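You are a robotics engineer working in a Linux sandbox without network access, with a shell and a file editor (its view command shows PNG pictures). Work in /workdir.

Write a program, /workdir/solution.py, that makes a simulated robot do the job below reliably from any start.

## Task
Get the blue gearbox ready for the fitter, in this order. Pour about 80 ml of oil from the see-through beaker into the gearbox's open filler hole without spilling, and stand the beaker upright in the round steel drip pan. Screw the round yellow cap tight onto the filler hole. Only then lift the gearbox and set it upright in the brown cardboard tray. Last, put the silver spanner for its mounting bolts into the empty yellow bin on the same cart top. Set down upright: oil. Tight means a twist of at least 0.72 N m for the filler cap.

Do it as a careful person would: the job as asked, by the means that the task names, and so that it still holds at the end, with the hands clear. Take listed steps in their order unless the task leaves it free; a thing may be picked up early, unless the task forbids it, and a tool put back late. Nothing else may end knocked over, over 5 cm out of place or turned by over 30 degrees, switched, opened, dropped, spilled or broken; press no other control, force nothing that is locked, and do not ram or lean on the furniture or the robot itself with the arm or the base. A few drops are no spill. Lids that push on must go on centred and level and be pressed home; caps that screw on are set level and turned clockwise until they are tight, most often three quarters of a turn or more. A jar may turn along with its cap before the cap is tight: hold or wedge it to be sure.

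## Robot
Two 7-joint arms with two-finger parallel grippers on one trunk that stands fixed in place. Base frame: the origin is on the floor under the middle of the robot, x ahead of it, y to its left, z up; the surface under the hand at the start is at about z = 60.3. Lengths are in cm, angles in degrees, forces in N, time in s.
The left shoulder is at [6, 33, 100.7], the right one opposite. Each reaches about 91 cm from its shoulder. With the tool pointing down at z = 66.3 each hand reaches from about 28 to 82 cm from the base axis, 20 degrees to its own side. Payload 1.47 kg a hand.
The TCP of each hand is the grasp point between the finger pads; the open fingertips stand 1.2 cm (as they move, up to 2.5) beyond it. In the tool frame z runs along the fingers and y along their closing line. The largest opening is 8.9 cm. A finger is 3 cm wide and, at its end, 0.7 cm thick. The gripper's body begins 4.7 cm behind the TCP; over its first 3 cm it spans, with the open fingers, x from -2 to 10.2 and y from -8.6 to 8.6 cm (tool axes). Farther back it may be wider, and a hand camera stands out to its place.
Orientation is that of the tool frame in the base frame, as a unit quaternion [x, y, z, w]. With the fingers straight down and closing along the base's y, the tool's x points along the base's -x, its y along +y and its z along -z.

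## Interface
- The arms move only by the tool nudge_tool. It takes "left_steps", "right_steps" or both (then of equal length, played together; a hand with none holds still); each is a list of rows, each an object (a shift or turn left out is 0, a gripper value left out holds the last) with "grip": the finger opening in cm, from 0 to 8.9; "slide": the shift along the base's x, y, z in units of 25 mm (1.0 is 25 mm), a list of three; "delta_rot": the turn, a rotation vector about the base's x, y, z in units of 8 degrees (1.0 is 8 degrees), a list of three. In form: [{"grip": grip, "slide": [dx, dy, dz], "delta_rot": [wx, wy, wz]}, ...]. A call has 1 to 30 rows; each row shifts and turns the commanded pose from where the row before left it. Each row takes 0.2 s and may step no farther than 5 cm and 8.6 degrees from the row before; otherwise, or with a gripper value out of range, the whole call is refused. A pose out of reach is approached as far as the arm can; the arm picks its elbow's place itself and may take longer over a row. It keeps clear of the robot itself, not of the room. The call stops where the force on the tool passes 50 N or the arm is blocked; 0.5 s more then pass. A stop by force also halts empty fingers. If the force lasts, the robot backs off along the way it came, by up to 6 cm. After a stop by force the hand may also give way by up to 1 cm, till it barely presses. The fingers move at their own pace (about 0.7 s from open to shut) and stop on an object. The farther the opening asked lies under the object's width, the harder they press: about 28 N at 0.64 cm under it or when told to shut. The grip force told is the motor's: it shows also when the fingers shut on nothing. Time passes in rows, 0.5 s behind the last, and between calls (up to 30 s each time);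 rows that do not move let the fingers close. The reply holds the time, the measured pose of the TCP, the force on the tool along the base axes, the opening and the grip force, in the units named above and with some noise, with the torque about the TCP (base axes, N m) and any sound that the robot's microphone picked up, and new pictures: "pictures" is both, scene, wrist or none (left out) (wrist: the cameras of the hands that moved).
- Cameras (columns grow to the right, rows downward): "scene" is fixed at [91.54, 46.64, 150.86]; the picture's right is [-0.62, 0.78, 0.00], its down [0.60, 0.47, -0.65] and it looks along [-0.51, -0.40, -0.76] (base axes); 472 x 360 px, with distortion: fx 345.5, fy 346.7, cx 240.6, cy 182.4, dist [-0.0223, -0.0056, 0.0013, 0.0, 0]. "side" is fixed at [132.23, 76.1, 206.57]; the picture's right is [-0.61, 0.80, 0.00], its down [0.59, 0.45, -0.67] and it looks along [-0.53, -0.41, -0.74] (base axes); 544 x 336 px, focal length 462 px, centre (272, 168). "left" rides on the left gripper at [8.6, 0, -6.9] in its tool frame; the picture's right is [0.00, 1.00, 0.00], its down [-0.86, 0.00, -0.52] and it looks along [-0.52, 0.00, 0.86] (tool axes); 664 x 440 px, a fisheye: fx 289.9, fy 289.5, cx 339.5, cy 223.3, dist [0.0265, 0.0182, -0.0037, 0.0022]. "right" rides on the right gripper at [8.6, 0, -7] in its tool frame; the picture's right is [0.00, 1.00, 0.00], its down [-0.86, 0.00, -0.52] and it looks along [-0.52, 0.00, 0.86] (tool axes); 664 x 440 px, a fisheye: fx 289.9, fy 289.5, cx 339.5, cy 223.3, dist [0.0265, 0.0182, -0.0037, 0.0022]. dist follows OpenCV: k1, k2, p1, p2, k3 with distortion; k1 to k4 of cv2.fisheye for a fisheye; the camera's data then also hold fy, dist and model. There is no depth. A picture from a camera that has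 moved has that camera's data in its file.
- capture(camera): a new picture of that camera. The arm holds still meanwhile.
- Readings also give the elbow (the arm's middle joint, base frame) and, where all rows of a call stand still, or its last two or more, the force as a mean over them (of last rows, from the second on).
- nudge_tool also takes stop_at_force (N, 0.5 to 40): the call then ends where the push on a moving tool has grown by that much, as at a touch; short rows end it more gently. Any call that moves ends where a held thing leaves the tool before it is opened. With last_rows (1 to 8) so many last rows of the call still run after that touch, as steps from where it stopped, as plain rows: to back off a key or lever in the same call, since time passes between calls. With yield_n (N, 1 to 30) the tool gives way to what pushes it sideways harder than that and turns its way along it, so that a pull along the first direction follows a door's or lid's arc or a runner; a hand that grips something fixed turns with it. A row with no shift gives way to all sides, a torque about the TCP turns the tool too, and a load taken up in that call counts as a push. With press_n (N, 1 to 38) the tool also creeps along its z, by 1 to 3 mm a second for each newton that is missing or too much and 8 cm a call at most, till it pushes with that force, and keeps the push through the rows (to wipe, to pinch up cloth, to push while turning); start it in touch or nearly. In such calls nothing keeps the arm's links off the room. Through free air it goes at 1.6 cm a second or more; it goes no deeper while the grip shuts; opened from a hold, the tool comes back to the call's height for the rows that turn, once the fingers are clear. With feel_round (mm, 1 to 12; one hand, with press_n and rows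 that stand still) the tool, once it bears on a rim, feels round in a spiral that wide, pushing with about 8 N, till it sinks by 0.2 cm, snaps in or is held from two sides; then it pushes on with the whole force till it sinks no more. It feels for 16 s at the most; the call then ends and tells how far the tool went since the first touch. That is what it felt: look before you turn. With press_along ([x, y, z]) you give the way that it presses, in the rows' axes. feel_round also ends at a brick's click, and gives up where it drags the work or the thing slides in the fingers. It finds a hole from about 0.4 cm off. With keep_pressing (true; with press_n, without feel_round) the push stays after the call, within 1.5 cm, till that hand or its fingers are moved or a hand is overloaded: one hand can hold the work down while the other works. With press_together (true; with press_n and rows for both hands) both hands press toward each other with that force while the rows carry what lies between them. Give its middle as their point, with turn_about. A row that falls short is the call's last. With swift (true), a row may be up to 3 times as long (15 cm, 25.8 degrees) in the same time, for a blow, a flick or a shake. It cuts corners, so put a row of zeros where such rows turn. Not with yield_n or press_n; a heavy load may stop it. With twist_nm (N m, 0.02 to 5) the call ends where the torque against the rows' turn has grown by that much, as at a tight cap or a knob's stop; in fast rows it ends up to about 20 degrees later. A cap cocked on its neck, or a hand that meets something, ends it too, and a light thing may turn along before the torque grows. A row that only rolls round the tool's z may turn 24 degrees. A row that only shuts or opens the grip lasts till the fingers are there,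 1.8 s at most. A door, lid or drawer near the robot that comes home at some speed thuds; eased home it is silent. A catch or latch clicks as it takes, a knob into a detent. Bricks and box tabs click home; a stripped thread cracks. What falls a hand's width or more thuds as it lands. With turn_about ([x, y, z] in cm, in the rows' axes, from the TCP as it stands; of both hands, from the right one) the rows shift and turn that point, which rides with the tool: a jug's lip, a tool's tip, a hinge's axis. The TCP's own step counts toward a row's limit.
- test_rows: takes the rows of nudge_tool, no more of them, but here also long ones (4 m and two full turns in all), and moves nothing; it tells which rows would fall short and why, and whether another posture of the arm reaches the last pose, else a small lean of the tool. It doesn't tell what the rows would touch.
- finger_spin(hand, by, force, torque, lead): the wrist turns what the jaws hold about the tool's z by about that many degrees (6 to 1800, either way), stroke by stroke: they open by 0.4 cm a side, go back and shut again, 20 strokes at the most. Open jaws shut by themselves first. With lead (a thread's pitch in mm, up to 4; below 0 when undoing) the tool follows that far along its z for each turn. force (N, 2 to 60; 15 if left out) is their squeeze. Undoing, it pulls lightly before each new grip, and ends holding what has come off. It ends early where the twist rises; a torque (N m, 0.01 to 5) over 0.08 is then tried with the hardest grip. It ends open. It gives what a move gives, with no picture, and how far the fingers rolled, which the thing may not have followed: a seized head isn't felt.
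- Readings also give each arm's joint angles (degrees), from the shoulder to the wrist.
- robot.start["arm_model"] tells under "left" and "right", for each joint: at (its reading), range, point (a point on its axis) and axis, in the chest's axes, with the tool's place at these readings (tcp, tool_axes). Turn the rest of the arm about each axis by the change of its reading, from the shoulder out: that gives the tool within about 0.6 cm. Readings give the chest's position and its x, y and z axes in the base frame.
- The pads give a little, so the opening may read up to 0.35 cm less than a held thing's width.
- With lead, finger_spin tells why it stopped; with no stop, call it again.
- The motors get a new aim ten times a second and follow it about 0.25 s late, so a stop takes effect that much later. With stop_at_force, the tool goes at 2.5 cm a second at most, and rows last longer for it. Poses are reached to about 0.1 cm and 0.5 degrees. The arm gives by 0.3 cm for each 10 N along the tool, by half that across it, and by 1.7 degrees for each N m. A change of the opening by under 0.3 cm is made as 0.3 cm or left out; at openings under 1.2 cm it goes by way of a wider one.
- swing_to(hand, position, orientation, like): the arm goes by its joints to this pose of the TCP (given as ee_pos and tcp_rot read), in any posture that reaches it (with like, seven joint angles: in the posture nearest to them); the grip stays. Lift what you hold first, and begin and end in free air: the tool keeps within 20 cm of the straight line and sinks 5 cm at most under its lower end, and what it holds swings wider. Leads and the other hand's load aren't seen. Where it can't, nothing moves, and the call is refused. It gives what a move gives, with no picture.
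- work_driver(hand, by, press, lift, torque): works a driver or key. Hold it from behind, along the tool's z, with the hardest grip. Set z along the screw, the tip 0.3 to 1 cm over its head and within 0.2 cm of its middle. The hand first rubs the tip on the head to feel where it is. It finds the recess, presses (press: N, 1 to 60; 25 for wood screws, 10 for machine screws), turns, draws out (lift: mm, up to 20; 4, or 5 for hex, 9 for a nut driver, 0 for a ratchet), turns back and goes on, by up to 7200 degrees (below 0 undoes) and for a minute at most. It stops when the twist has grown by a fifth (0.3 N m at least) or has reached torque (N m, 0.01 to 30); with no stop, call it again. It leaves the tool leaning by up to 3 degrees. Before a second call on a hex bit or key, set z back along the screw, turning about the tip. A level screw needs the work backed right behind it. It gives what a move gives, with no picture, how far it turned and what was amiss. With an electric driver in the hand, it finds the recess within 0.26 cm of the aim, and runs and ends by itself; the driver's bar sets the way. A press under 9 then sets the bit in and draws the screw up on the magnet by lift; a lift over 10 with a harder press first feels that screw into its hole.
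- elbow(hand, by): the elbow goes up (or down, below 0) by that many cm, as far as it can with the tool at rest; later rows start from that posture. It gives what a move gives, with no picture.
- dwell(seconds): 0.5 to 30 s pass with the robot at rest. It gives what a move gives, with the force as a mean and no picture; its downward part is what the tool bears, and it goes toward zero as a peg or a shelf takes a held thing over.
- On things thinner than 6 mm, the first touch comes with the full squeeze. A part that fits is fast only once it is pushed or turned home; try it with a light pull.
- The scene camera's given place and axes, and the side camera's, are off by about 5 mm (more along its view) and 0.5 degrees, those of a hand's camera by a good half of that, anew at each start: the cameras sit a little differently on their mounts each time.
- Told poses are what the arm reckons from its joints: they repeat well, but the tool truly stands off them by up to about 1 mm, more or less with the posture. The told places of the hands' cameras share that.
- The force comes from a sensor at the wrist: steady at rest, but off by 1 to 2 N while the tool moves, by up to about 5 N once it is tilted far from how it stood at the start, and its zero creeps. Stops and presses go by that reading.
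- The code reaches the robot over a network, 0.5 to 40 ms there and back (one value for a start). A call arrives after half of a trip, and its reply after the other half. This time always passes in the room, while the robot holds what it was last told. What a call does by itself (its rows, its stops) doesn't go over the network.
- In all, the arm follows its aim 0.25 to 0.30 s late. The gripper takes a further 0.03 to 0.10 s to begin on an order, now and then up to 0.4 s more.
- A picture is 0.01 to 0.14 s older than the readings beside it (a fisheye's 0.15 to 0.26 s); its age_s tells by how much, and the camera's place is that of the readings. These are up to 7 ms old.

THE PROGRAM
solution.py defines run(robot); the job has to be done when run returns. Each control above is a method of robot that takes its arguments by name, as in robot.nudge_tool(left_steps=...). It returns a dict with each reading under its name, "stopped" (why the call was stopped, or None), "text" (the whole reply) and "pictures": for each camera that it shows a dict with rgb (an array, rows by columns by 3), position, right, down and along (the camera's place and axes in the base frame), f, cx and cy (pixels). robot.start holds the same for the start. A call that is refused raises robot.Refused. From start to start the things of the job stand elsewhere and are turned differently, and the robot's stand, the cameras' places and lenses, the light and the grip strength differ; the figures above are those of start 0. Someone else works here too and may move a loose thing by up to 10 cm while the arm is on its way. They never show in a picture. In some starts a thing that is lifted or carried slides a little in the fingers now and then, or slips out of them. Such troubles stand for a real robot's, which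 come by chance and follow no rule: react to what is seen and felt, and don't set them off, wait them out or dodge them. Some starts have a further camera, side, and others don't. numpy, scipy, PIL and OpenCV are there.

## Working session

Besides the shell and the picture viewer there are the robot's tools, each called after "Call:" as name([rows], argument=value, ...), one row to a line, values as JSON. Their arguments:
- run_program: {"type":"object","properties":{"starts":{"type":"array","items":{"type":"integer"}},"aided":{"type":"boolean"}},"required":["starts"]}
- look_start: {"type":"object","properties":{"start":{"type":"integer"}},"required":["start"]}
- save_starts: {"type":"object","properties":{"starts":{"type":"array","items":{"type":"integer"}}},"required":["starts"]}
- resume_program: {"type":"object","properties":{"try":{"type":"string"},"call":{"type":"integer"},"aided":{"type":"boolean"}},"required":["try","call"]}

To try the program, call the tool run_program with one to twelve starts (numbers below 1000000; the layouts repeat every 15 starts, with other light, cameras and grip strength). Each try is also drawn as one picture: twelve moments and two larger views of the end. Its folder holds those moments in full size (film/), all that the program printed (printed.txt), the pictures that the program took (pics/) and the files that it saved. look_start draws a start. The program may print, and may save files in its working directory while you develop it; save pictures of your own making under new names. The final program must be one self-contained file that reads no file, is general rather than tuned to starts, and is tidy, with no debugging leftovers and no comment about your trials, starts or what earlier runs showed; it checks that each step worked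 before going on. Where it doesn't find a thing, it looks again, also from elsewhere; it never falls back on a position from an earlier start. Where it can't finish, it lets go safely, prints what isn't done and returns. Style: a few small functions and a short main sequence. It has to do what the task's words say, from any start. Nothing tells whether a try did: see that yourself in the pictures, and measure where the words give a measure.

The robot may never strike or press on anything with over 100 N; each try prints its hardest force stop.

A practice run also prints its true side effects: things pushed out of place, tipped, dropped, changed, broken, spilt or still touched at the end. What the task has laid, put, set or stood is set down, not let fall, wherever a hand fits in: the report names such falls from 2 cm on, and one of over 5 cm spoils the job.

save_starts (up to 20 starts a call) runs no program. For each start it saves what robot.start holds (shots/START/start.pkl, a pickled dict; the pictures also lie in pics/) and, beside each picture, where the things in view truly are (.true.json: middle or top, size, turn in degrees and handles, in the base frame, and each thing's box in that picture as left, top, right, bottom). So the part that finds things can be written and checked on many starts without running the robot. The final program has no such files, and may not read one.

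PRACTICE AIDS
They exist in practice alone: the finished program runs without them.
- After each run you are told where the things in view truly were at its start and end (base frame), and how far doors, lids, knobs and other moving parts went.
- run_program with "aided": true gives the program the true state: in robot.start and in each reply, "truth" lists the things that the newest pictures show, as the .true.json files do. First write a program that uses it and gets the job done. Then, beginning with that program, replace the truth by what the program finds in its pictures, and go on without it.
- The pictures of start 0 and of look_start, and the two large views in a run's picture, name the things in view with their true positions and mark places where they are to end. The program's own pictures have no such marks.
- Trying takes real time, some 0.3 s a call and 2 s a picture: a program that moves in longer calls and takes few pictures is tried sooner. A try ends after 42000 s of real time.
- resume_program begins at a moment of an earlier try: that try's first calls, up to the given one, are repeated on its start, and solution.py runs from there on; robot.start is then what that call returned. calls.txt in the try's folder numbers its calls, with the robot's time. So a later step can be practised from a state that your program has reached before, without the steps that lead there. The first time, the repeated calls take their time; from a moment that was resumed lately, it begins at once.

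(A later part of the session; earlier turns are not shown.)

```bash
cd /workdir; f(){ sed -E 's/ T\[[^]]*\]//g; s/trial\/?//' | cut -c1-${1:-260}; }; echo S11; sed -n '3,60p' runs/014_start11/printed.txt | grep -v 'dwell' | f | head -36; echo S4; grep -E 'FIND|REFINE|finger_spin|NOTE|touch_down|TRUTH' runs/014_start4/printed.txt | f 420; echo S13;  grep -E 'finger_spin|NOTE|touch_down|TRUTH' runs/014_start13/printed.txt | f 420; echo S10; grep -E 'REFINE|TRUTH|GB' runs/014_start10/printed.txt | f 200
```

```text
S11
pair [104.  248.    7.5] 3.417259719480471
#3 t8 r1 grip  | L1 [42.0 45.0 100.0 -0.2 -0.0 0.1] F[0.1 -0.1 0.0] w7.49 g0.0 q[-17 -18 -1 130 0 68 -18]
#4 t12 r5 travel  | L19 [33.8 -8.8 86.3 -73.8 45.1 -0.3] F[-0.1 0.1 0.1] w7.49 g0.1 q[72 5 -14 137 118 13 -128]
#5 t13 r1 grip  | R1 [42.0 -45.0 100.0 -0.0 -0.1 0.1] F[0.2 0.0 0.1] w7.49 g0.0 q[-17 -18 -1 130 0 69 -18]
#6 t17 r5 travel  | R17 [33.4 -22.6 86.3 69.8 45.2 0.0] F[-0.4 0.8 -0.1] w7.49 g0.1 q[35 -44 -45 177 31 27 -101]
  REFINE gearbox refine v1 z86 err [ 0.3  -0.24  0.08] share 0.91
#11 t24 r6   | L13 [33.8 -8.9 77.3 -74.2 44.9 0.1] F[0.1 0.3 0.1] w7.49 g0.1 q[72 20 -17 134 137 24 -148] | R13 [33.2 -22.5 77.2 70.3 44.9 -0.3] F[-0.4 0.8 -0.3] w7.49 g0.0 q[77 -44 -90 174 40 1 -125]
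  REFINE gearbox refine v3 z77 err [ 0.23 -0.29  0.09] share 0.87
#16 t29 r4   | L8 [33.8 -8.8 71.2 -74.2 44.9 0.1] F[0.2 0.2 0.1] w7.49 g0.0 q[72 31 -18 132 144 32 -154] | R8 [33.4 -22.6 71.3 69.8 44.9 0.0] F[-0.4 0.9 -0.2] w7.49 g0.2 q[93 -58 -114 169 35 -13 -134]
  REFINE gearbox refine v5 z71 err [ 0.19 -0.29  1.07] share 0.50
#21 t33 r3   | L6 [33.8 -8.9 67.3 -73.7 45.1 -0.3] F[0.0 0.2 0.0] w7.49 g0.1 q[72 38 -18 130 148 37 -156] | R6 [33.3 -22.6 67.2 70.0 45.6 0.3] F[-0.4 0.7 0.1] w7.49 g0.1 q[98 -68 -124 165 30 -18 -139]
  REFINE gearbox refine v7 z67 err [ 0.15 -0.07 -0.12] share 0.41
#26 t36 r2   | L3 [34.1 -9.7 67.3 -74.2 44.8 0.2] F[-0.3 0.1 0.2] w7.49 g0.1 q[72 39 -17 128 147 36 -156] | R3 [33.6 -21.6 67.4 69.9 44.7 -0.0] F[-0.4 0.7 0.0] w7.49 g0.0 q[100 -70 -122 164 34 -21 -142]
#28 t40 r5   | L10 [34.6 -9.9 66.8 -70.9 43.1 0.9] F[-0.8 30.4 4.1] w7.99 g23.6 q[74 40 -18 126 151 32 -155] | R10 [34.1 -20.8 67.1 67.0 43.5 -0.7] F[-4.5 -31.9 3.7] w7.8 g15.9 q[102 -76 -122 164 32 -30 -139]
   TRUTH gearbox [ 35.8  -15.77   2.  ] -> [ 36.3 -15.4   0. ] z 66.2
  GB [ 36.3 -15.4   0. ] 66.2 want [ 35.8  -15.77   2.     0.  ] hands [array([   0.5,   -0.2,   -0.5, -357.1,   -1.9,    0.9]), array([   0.5,    1. ,   -0.2, -363. ,   -1.5,   -0.7])]
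#31 t44 r4 haul  | L7 [34.6 -9.6 67.7 -70.7 41.8 -0.6] F[3.3 32.1 -13.4] w7.92 g16.0 q[73 38 -17 126 147 30 -152] | R7 [34.2 -20.5 68.7 67.0 42.8 -0.2] F[-3.4 -31.3 -8.5] w7.85 g17.3 q[102 -72 -118 166 35 -29 -136]
  GB [ 36.3 -15.2   0. ] 67.1 want [ 35.8  -15.77   2.     2.  ] hands [array([   0.5,    0.1,   -1.6, -356.5,   -3.2,   -0.6]), array([   0.6,    1.3,   -0.6, -363. ,   -2.2,   -0.2])]
#35 t48 r4 haul  | L7 [34.5 -9.6 73.6 -70.2 41.7 -0.7] F[2.7 32.4 -15.6] w7.92 g16.6 q[73 28 -17 129 141 23 -147] | R7 [34.2 -20.3 75.0 66.6 43.4 -0.0] F[-2.9 -31.5 -6.4] w7.87 g18.2 q[94 -58 -101 172 44 -20 -127]
  GB [ 36.35 -15.14   1.  ] 73.0 want [ 35.8  -15.77   2.     8.  ] hands [array([   0.4,    0.1,   -1.7, -356.2,   -3.3,   -0.7]), array([   0.5,    1.4,   -0.3, -363.4,   -1.5,   -0.1])]
#39 t55 r10 haul  | L21 [38.8 -13.4 72.2 -30.8 40.5 0.9] F[0.5 0.2 0.5] w7.25 g0.0 q[99 52 -39 103 176 -3 -127] | R21 [44.7 -21.4 75.6 106.1 43.5 -1.4] F[-1.3 0.2 0.3] w7.2 g0.1 q[122 -38 -125 135 16 38 -126]
   NOTE stopped in row 21 (left hand): the arm was blocked; the commanded pose is now the measured one | stops so far: 1 stopped in row 21 (left hand): the arm was blocked; the commanded pose is now the measured one
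   NOTE None | stops so far: 1
   TRUTH gearbox [ 36.35 -15.14   1.  ] -> [ 43.98 -16.59  46.  ] z 66.6
  GB [ 43.98 -16.59  46.  ] 66.6 want [ 40.8  -17.77  42.     8.  ] hands [array([   3.1,    0.8,   -3.2, -356.9,   -4.6,    1.1]), array([   1.7,    2.2,    0.4, -364. ,   -1.5,   -1.4])]
#43 t57 r3 haul  | L21 [38.6 -13.4 72.0 -30.9 40.4 1.1] F[0.0 -0.1 0.0] w7.56 g0.1 q[99 52 -39 103 176 -3 -127] | R21 [44.7 -21.5 75.7 106.0 43.5 -1.4] F[-0.9 -0.2 0.1] w7.49 g0.0 q[122 -38 -125 135 16 38 -126]
   NOTE stopped in row 1 (right hand): the held thing left the tool; the commanded pose is now the measured one | stops so far: 1 stopped in row 1 (right hand): the held thing left the tool; the commanded pose is now the measured one
   NOTE None | stops so far: 1
#45 t60 r5 haul  | L8 [40.2 -15.2 70.8 -30.7 41.3 2.9] F[-9.8 5.1 11.1] w8.09 g13.3 q[97 58 -39 96 174 -6 -124] | R8 [44.7 -20.3 72.0 106.1 42.2 -3.0] F[-3.2 -3.7 10.9] w7.8 g5.9 q[126 -44 -128 135 12 30 -126]
   NOTE stopped in row 7 (right hand): the force on the tool passed its limit at 74 N (the readings are from after the stop) (hand on the other arm); the commanded pose is now the measured one | stops so far: 2, the hardest at 74 N stopped in row 7 (right hand
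   NOTE None | stops so far: 2, the hardest at 74 N
#47 t63 r5 haul  | L3 [40.7 -15.5 70.7 -29.7 41.5 3.1] F[-22.6 20.1 18.6] w7.99 g19.8 q[96 60 -39 93 174 -7 -122] | R3 [45.0 -20.1 71.9 104.9 41.9 -3.7] F[10.1 -17.9 24.5] w8.35 g21.0 q[126 -45 -128 136 12 28 -125]
   NOTE None | stops so far: 2, the hardest at 74 N
   NOTE None | stops so far: 2, the hardest at 74 N
   TRUTH gearbox [ 43.98 -16.59  46.  ] -> [ 44.88 -17.49  46.  ] z 66.8
   TRUTH cap [ 55.  -16.5 -89. ] -> [ 55.5 -17.  -90. ] z 61.1
S4
  FIND cap fit_cap/approach/relocate/find v0 z86 err [-0.33 -0.11  0.  ] sure 2.17 (0.2s)
  REFINE cap fit_cap/approach/in_place/refine v1 z73 err [-0.17 -0.09  0.  ] share 0.57
  REFINE cap fit_cap/approach/in_place/refine v2 z68 err [-0.03 -0.04  0.  ] share 0.37
  REFINE cap fit_cap/approach/in_place/refine v3 z63 err [ 0.18 -0.01  0.  ] share 0.31
   TRUTH cap [ 56.1 -23.  -90. ] -> [ 27.5  -6.4 -88. ] z 84.7
  FIND gearbox fit_cap/approach/relocate/find v4 z86 err [-0.37 -0.04 -0.8 ] sure 2.16 (0.5s)
  REFINE gearbox fit_cap/approach/in_place/refine v5 z81 err [-0.32 -0.06  1.05] share 0.69
  REFINE gearbox fit_cap/approach/in_place/refine v6 z77 err [-0.33  0.01 -0.28] share 0.49
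#31 t49 r5 fit_cap/touch_down  | R11 [27.5 -6.3 73.6 12.0 0.1 0.3] F[-0.2 0.5 0.9] w6.33 g27.5 q[16 10 32 155 -18 17 52]
   NOTE stopped in row 7 (right hand): the force on the tool changed by as much as was asked; the commanded pose now lies on the row's line, as far along as the tool got | stopped in row 7 (right hand): the force on the tool changed by as much as was asked; the commanded pose now lies on the row's line, as far along as the tool got
#32 t92 r81 fit_cap finger_spin | R0 [27.4 -6.3 73.0 127.2 0.3 0.5] F[-0.2 0.4 -0.2] w7.8 g0.0 q[1 15 43 153 -31 19 -54]
   NOTE it turns too hard, or the strokes slip, at about 0.65 N m | fingers rolled: 363.0 strokes: 6 stopped: it turns too hard, or the strokes slip, at about 0.65 N m
  FIND capped gearbox tighten_cap/approach/relocate/find v9 z86 err [ 0.33 -0.24 -0.42] sure 1.91 (0.7s)
  REFINE capped gearbox tighten_cap/approach/in_place/refine v11 z83 err [ 0.2  -0.27 -0.58] share 0.68
  REFINE capped gearbox tighten_cap/approach/in_place/refine v13 z78 err [ 0.1  -0.31  0.71] share 0.55
   NOTE stopped in row 4 (left hand): the force on the tool changed by as much as was asked; the commanded pose now lies on the row's line, as far along as the tool got | stopped in row 4 (left hand): the force on the tool changed by as much as was asked; the commanded pose now lies on the row's line, as far along as the tool got
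  FIND capped gearbox tighten_cap/approach/relocate/find v15 z86 err [ 0.29 -0.23  0.96] sure 2.08 (0.6s)
  REFINE capped gearbox tighten_cap/approach/in_place/refine v17 z83 err [ 0.28 -0.27  1.39] share 0.82
  REFINE capped gearbox tighten_cap/approach/in_place/refine v19 z78 err [ 0.33 -0.33  0.32] share 0.75
  REFINE capped gearbox tighten_cap/approach/in_place/refine v21 z73 err [ 0.26 -0.27  0.69] share 0.53
S13
   TRUTH cap [ 55.  -16.3 -90. ] -> [ 33.7  -4.2 -62. ] z 84.8
#31 t49 r5 fit_cap/touch_down  | R11 [33.6 -4.3 73.5 37.6 -0.4 -0.2] F[-1.4 -0.1 -4.5] w6.34 g27.4 q[18 18 25 143 -20 23 23]
   NOTE stopped in row 7 (right hand): the force on the tool changed by as much as was asked; the commanded pose now lies on the row's line, as far along as the tool got | stopped in row 7 (right hand): the force on the tool changed by as much as was asked; the commanded pose now lies on the row's line, as far along as the tool got
#32 t86 r65 fit_cap finger_spin | R0 [33.7 -4.2 73.7 -82.1 -0.2 0.4] F[0.0 -0.2 -0.4] w7.85 g0.1 q[69 16 -20 144 16 21 117]
   NOTE None | fingers rolled: 539.0 strokes: 4
S10
  REFINE gearbox refine v1 z86 err [0.38 0.03 0.16] share 0.96
   TRUTH gearbox [ 37.56 -10.75  56.  ] -> [ 38.51 -20.57  55.  ] z 66.2
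  REFINE gearbox refine v3 z77 err [-0.89  9.75  4.45] share 0.12
  REFINE gearbox refine v5 z71 err [ 0.13  0.04 -0.47] share 0.51
  REFINE gearbox refine v7 z67 err [ 0.17  0.04 -0.18] share 0.36
  GB [ 38.71 -20.97  55.  ] 66.2 want [ 38.51 -20.57  55.     0.  ] hands [array([   0.5,   -0.6,   -0.3, -359.3,   -0.3,    0.9]), array([  -0.1,    0.3,    0.1, -362.3,   -1.5,   -0.1])]
  GB [ 38.65 -20.99  54.  ] 66.9 want [ 38.51 -20.57  55.     2.  ] hands [array([   0.4,   -0.5,   -1.6, -359.2,   -1.9,   -0.1]), array([  -0.2,    0.5,   -0.1, -362. ,   -1.4,   -1. ])]
  GB [ 38.75 -20.99  54.  ] 72.8 want [ 38.51 -20.57  55.     8.  ] hands [array([   0.5,   -0.5,   -1.7, -359.2,   -1.9,   -0.1]), array([  -0.2,    0.5,    0.1, -362.1,   -1.4,   -1.1])]
   TRUTH gearbox [ 38.75 -20.99  54.  ] -> [ 41.66 -23.2   13.  ] z 71.9
  GB [ 41.66 -23.2   13.  ] 71.9 want [ 43.51 -22.57  15.     8.  ] hands [array([  -1.7,   -0.7,   -2.1, -358.3,   -3. ,   -1.2]), array([  -1.5,    0.6,   -0.2, -362.8,   -1.1,   -0. ])]
   TRUTH gearbox [ 41.66 -23.2   13.  ] -> [ 39.29 -21.2   53.  ] z 66.5
  GB [ 39.29 -21.2   53.  ] 66.5 want [ 38.51 -20.57  55.     0.  ] hands [array([   0.9,   -0.7,    0.3, -359.2,   -1.2,    1.1]), array([   0.3,    0.3,    1.8, -362.9,   -1. ,   -0.7])]
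   TRUTH gearbox [ 39.29 -21.2   53.  ] -> [ 37.85 -20.79  54.  ] z 66.2
  GB [ 37.85 -20.79  54.  ] 66.2 want [ 38.51 -20.57  55.     0.  ] hands [array([  -1.3,    0.8,   11.9, -360.1,   -0.3,   -0.4]), array([   0.2,   -1.5,   11.9, -359.5,    0.1,   -0.2])]
```

```bash
cd /workdir; sed -n 34,42p runs/014_start11/calls.txt; grep -E '^#(35|36|39|40) ' runs/014_start11/printed.txt | cut -c1-330; for s in 2 12 7 10; do echo S$s; grep -E 'haul dwell' runs/014_start$s/printed.txt | head -5| sed -E 's/trial\/?//' | cut -c1-300; done; ls runs/014_start11/film runs/014_start11/pics | head -50 | tr '\n' ' '
```

```text
34 45.5 s capture
35 47.5 s nudge_tool
36 48.5 s dwell
37 49.5 s dwell
38 49.5 s capture
39 49.5 s capture
40 54.8 s nudge_tool
41 55.8 s dwell
42 56.8 s dwell
#35 t48 r4 trial/haul  | L7 [34.5 -9.6 73.6 -70.2 41.7 -0.7] F[2.7 32.4 -15.6] T[0.11 0.71 1.15] w7.92 g16.6 q[73 28 -17 129 141 23 -147] | R7 [34.2 -20.3 75.0 66.6 43.4 -0.0] F[-2.9 -31.5 -6.4] T[-0.2 0.01 -1.01] w7.87 g18.2 q[94 -58 -101 172 44 -20 -127]
#36 t48 r2 trial/haul dwell | L0 [34.5 -9.6 73.6 -70.2 41.7 -0.7] F[2.7 32.4 -15.8] T[0.12 0.68 1.15] w7.92 g15.5 q[73 28 -17 129 141 23 -147] | R0 [34.2 -20.3 75.0 66.6 43.5 -0.1] F[-3.1 -31.6 -6.3] T[-0.19 0.01 -1.02] w7.87 g18.5 q[94 -58 -101 172 44 -20 -127]
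#39 t55 r10 trial/haul  | L21 [38.8 -13.4 72.2 -30.8 40.5 0.9] F[0.5 0.2 0.5] T[0.0 0.04 -0.03] w7.25 g0.0 q[99 52 -39 103 176 -3 -127] | R21 [44.7 -21.4 75.6 106.1 43.5 -1.4] F[-1.3 0.2 0.3] T[-0.06 -0.2 -0.11] w7.2 g0.1 q[122 -38 -125 135 16 38 -126]
#40 t56 r4 trial/haul dwell | L0 [38.6 -13.4 72.0 -31.0 40.4 1.2] F[0.1 -0.2 -0.1] T[0.02 -0.01 0.01] w7.56 g0.1 q[99 52 -39 103 176 -3 -127] | R0 [44.7 -21.5 75.7 106.0 43.5 -1.4] F[-0.8 0.1 0.1] T[-0.05 -0.14 -0.08] w7.49 g0.0 q[122 -38 -125 135 16 38 -126]
S2
#32 t45 r2 haul dwell | L0 [32.5 -9.1 68.2 -37.1 43.2 0.5] F[-16.9 27.9 -3.1] T[-0.45 0.12 0.24] w8.97 g17.2 q[-74 -57 143 141 6 -40 48] | R0 [36.3 -16.9 68.5 91.3 43.0 -0.2] F[16.8 -27.2 -19.3] T[-0.3 0.01 -0.55] w8.97 g17.4 q[44 31 -34 147 97 58 -169]
#36 t49 r2 haul dwell | L0 [32.5 -9.1 74.2 -37.0 43.3 0.5] F[-16.4 28.4 -3.1] T[-0.4 0.17 0.28] w8.97 g17.7 q[-70 -45 137 147 4 -34 44] | R0 [36.3 -16.9 74.5 91.2 43.1 -0.1] F[16.9 -27.4 -19.0] T[-0.34 0.08 -0.5] w8.97 g17.2 q[47 16 -38 152 86 52 -159]
#40 t56 r2 haul dwell | L0 [38.4 -9.4 73.9 -76.7 42.5 -0.0] F[0.1 33.6 -10.5] T[-0.02 -0.09 -0.22] w8.97 g17.2 q[-108 -51 140 127 -55 -57 38] | R0 [36.4 -17.8 74.2 51.4 42.9 1.2] F[0.2 -33.4 -12.1] T[0.16 0.49 -0.45] w8.97 g17.4 q[52 8 -33 162 135 37 -162]
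#44 t63 r2 haul dwell | L0 [32.8 -8.9 74.1 -37.3 43.1 0.4] F[-19.3 26.8 -4.8] T[-0.35 0.2 0.42] w8.97 g17.0 q[-70 -46 136 146 1 -35 46] | R0 [36.6 -16.8 74.6 90.5 43.3 0.0] F[19.2 -26.3 -17.1] T[-0.26 0.01 -0.88] w8.97 g17.5 q[45 15 -36 152 86 51 -158]
#46 t66 r2 haul dwell | L0 [32.8 -9.0 67.6 -37.2 43.0 0.5] F[-18.5 26.9 -4.3] T[-0.41 0.18 0.4] w8.97 g17.8 q[-74 -59 142 140 4 -40 51] | R0 [36.5 -16.8 68.1 90.5 42.9 0.0] F[18.8 -25.7 -17.4] T[-0.31 0.06 -0.85] w8.97 g17.7 q[41 31 -30 147 97 57 -169]
S12
#32 t50 r2 haul dwell | L0 [46.4 -18.3 67.6 -134.8 43.3 0.1] F[5.1 32.4 -9.1] T[-0.46 -0.41 -1.25] w8.92 g16.2 q[31 68 13 68 38 57 -122] | R0 [44.3 -26.2 68.4 108.0 43.3 0.3] F[-5.1 -30.7 -12.9] T[-0.25 -0.34 1.17] w8.92 g17.4 q[11 38 -19 124 60 62 -165]
#36 t54 r2 haul dwell | L0 [46.4 -18.2 73.6 -134.8 43.3 0.1] F[4.5 32.5 -9.4] T[-0.44 -0.46 -1.31] w8.92 g16.7 q[30 60 14 73 37 59 -119] | R0 [44.3 -26.2 74.4 107.7 43.7 0.3] F[-4.8 -30.8 -12.7] T[-0.25 -0.33 1.14] w8.92 g16.9 q[12 28 -21 128 55 65 -158]
#40 t60 r2 haul dwell | L0 [49.8 -18.9 73.2 -95.0 43.5 0.2] F[-15.4 28.2 -10.7] T[-0.11 -0.67 -1.07] w8.92 g17.3 q[29 52 20 93 62 22 -112] | R0 [53.2 -26.2 74.8 147.3 43.4 0.8] F[15.3 -26.3 -11.1] T[-0.1 -0.28 0.98] w8.96 g17.2 q[10 51 -16 83 30 89 -164]
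#44 t67 r2 haul dwell | L0 [46.5 -18.2 73.2 -134.3 43.4 -0.4] F[4.8 33.7 -14.5] T[-0.37 -0.46 -1.19] w8.92 g17.9 q[29 61 16 73 35 59 -118] | R0 [44.5 -26.1 74.7 107.7 43.7 -0.2] F[-5.2 -31.7 -7.5] T[-0.18 -0.39 1.06] w8.96 g17.7 q[9 27 -18 128 54 64 -158]
#46 t71 r2 haul dwell | L0 [46.4 -18.2 66.8 -134.2 43.3 -0.5] F[6.7 32.4 -13.9] T[-0.27 -0.31 -1.09] w8.92 g16.8 q[30 70 16 68 34 56 -120] | R0 [44.4 -26.2 68.2 107.8 43.7 0.0] F[-6.3 -30.8 -6.5] T[-0.13 -0.34 1.13] w8.96 g17.0 q[7 38 -15 124 59 60 -164]
S7
#32 t46 r2 haul dwell | L0 [34.6 1.1 67.9 -81.8 42.7 -0.2] F[-1.4 32.5 -9.6] T[0.08 0.22 -0.84] w8.91 g17.0 q[74 35 -32 142 128 50 -155] | R0 [35.9 -8.7 68.3 97.5 42.9 0.3] F[3.8 -32.2 -11.6] T[-0.1 -0.23 0.57] w8.91 g16.8 q[50 32 -26 142 100 54 -164]
#36 t50 r2 haul dwell | L0 [34.6 1.1 73.9 -81.7 42.7 -0.3] F[-1.1 32.3 -10.6] T[0.11 0.25 -0.8] w8.91 g17.4 q[76 21 -35 146 120 41 -149] | R0 [35.9 -8.7 74.3 97.6 43.3 0.4] F[3.7 -32.2 -10.3] T[-0.07 -0.23 0.56] w8.91 g17.0 q[52 18 -29 147 90 50 -154]
#40 t57 r2 haul dwell | L0 [41.1 -1.5 74.6 -121.0 43.8 -0.1] F[15.7 28.4 -5.9] T[-0.11 0.06 -0.8] w8.91 g16.9 q[61 38 -36 118 77 68 -148] | R0 [35.9 -9.8 73.6 57.7 41.7 0.2] F[-13.9 -28.4 -15.4] T[-0.2 0.03 0.44] w8.91 g17.4 q[59 13 -24 155 143 33 -161]
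#44 t64 r2 haul dwell | L0 [34.9 1.0 73.8 -81.7 42.9 -0.3] F[-3.6 31.1 -9.8] T[0.11 0.13 -0.79] w8.91 g17.3 q[72 21 -31 145 120 40 -150] | R0 [36.0 -8.8 74.3 96.7 43.4 0.3] F[5.8 -30.8 -11.0] T[-0.14 -0.17 0.3] w8.97 g17.0 q[50 18 -27 147 91 49 -154]
#46 t67 r2 haul dwell | L0 [34.8 1.1 67.3 -81.6 42.6 -0.2] F[-3.4 31.6 -9.9] T[0.13 0.2 -0.82] w8.91 g17.0 q[70 35 -28 141 129 48 -157] | R0 [36.0 -8.8 67.9 96.7 43.0 0.2] F[6.2 -31.5 -10.6] T[-0.12 -0.17 0.25] w8.97 g17.3 q[47 32 -23 142 101 52 -164]
S10
#32 t48 r2 haul dwell | L0 [34.4 -18.2 67.4 -32.2 43.1 -0.1] F[-17.8 24.7 -12.1] T[-0.73 0.58 0.25] w8.91 g20.0 q[-73 -63 141 122 8 -22 53] | R0 [39.1 -25.3 68.9 97.0 43.6 -1.0] F[17.4 -24.7 -9.4] T[-0.12 -0.33 -0.45] w8.97 g20.2 q[25 33 -31 140 77 62 -172]
#36 t52 r2 haul dwell | L0 [34.6 -18.2 73.3 -32.2 43.1 -0.1] F[-18.4 26.8 -12.8] T[-0.76 0.61 0.27] w8.91 g20.1 q[-70 -53 137 127 6 -18 50] | R0 [39.2 -25.3 75.1 96.9 43.6 -1.1] F[17.8 -26.6 -8.8] T[-0.14 -0.38 -0.43] w8.97 g19.8 q[27 20 -36 144 67 60 -162]
#40 t58 r2 haul dwell | L0 [40.2 -18.2 72.9 -71.3 42.0 -1.2] F[-2.4 31.9 -14.7] T[-0.07 0.72 0.02] w8.91 g18.9 q[-115 -51 155 112 -54 -39 44] | R0 [39.3 -26.6 74.8 56.2 43.9 -0.0] F[1.6 -32.4 -6.9] T[-0.14 -0.17 -0.52] w8.97 g20.3 q[29 9 -34 159 106 43 -160]
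#44 t65 r2 haul dwell | L0 [34.7 -18.1 73.0 -31.6 42.7 0.3] F[-19.2 25.3 -16.1] T[-0.57 0.63 0.63] w8.91 g20.1 q[-70 -53 137 126 5 -17 52] | R0 [39.3 -25.2 75.2 95.9 43.9 -1.2] F[19.0 -25.5 -5.0] T[-0.05 -0.22 -0.9] w8.97 g20.3 q[25 18 -34 145 68 60 -161]
#46 t69 r2 haul dwell | L0 [34.9 -18.3 67.4 -32.2 43.4 1.6] F[-18.7 25.0 -4.2] T[-0.01 0.03 -0.2] w8.91 g20.4 q[-72 -64 140 121 7 -20 54] | R0 [39.5 -25.5 69.0 96.0 43.9 -1.1] F[21.5 -29.4 3.0] T[0.07 0.05 -0.34] w8.97 g20.1 q[21 32 -28 139 76 61 -171]
runs/014_start11/film: 00_0s.png 01_7s.png 02_18s.png 03_24s.png 04_29s.png 05_34s.png 06_47s.png 07_50s.png 08_55s.png 09_57s.png 10_69s.png 11_73s.png  runs/014_start11/pics: 000_left.json 000_left.png 000_right.json 000_right.png 000_scene.json 000_scene.png 000_side.json 000_side.png 011_left.json 011_left.png 013_right.json 013_right.png 017_left.json 017_left.png 019_right.json 019_right.png 023_left.json 023_left.png 025_right.json 025_right.png 029_left.json 029_left.png 031_right.json 031_right.png 037_left.json 037_left.png 041_left.json 041_left.png 046_left.json 046_left.png 047_scene.json 047_scene.png 052_left.json 052_left.png 053_scene.json 
```

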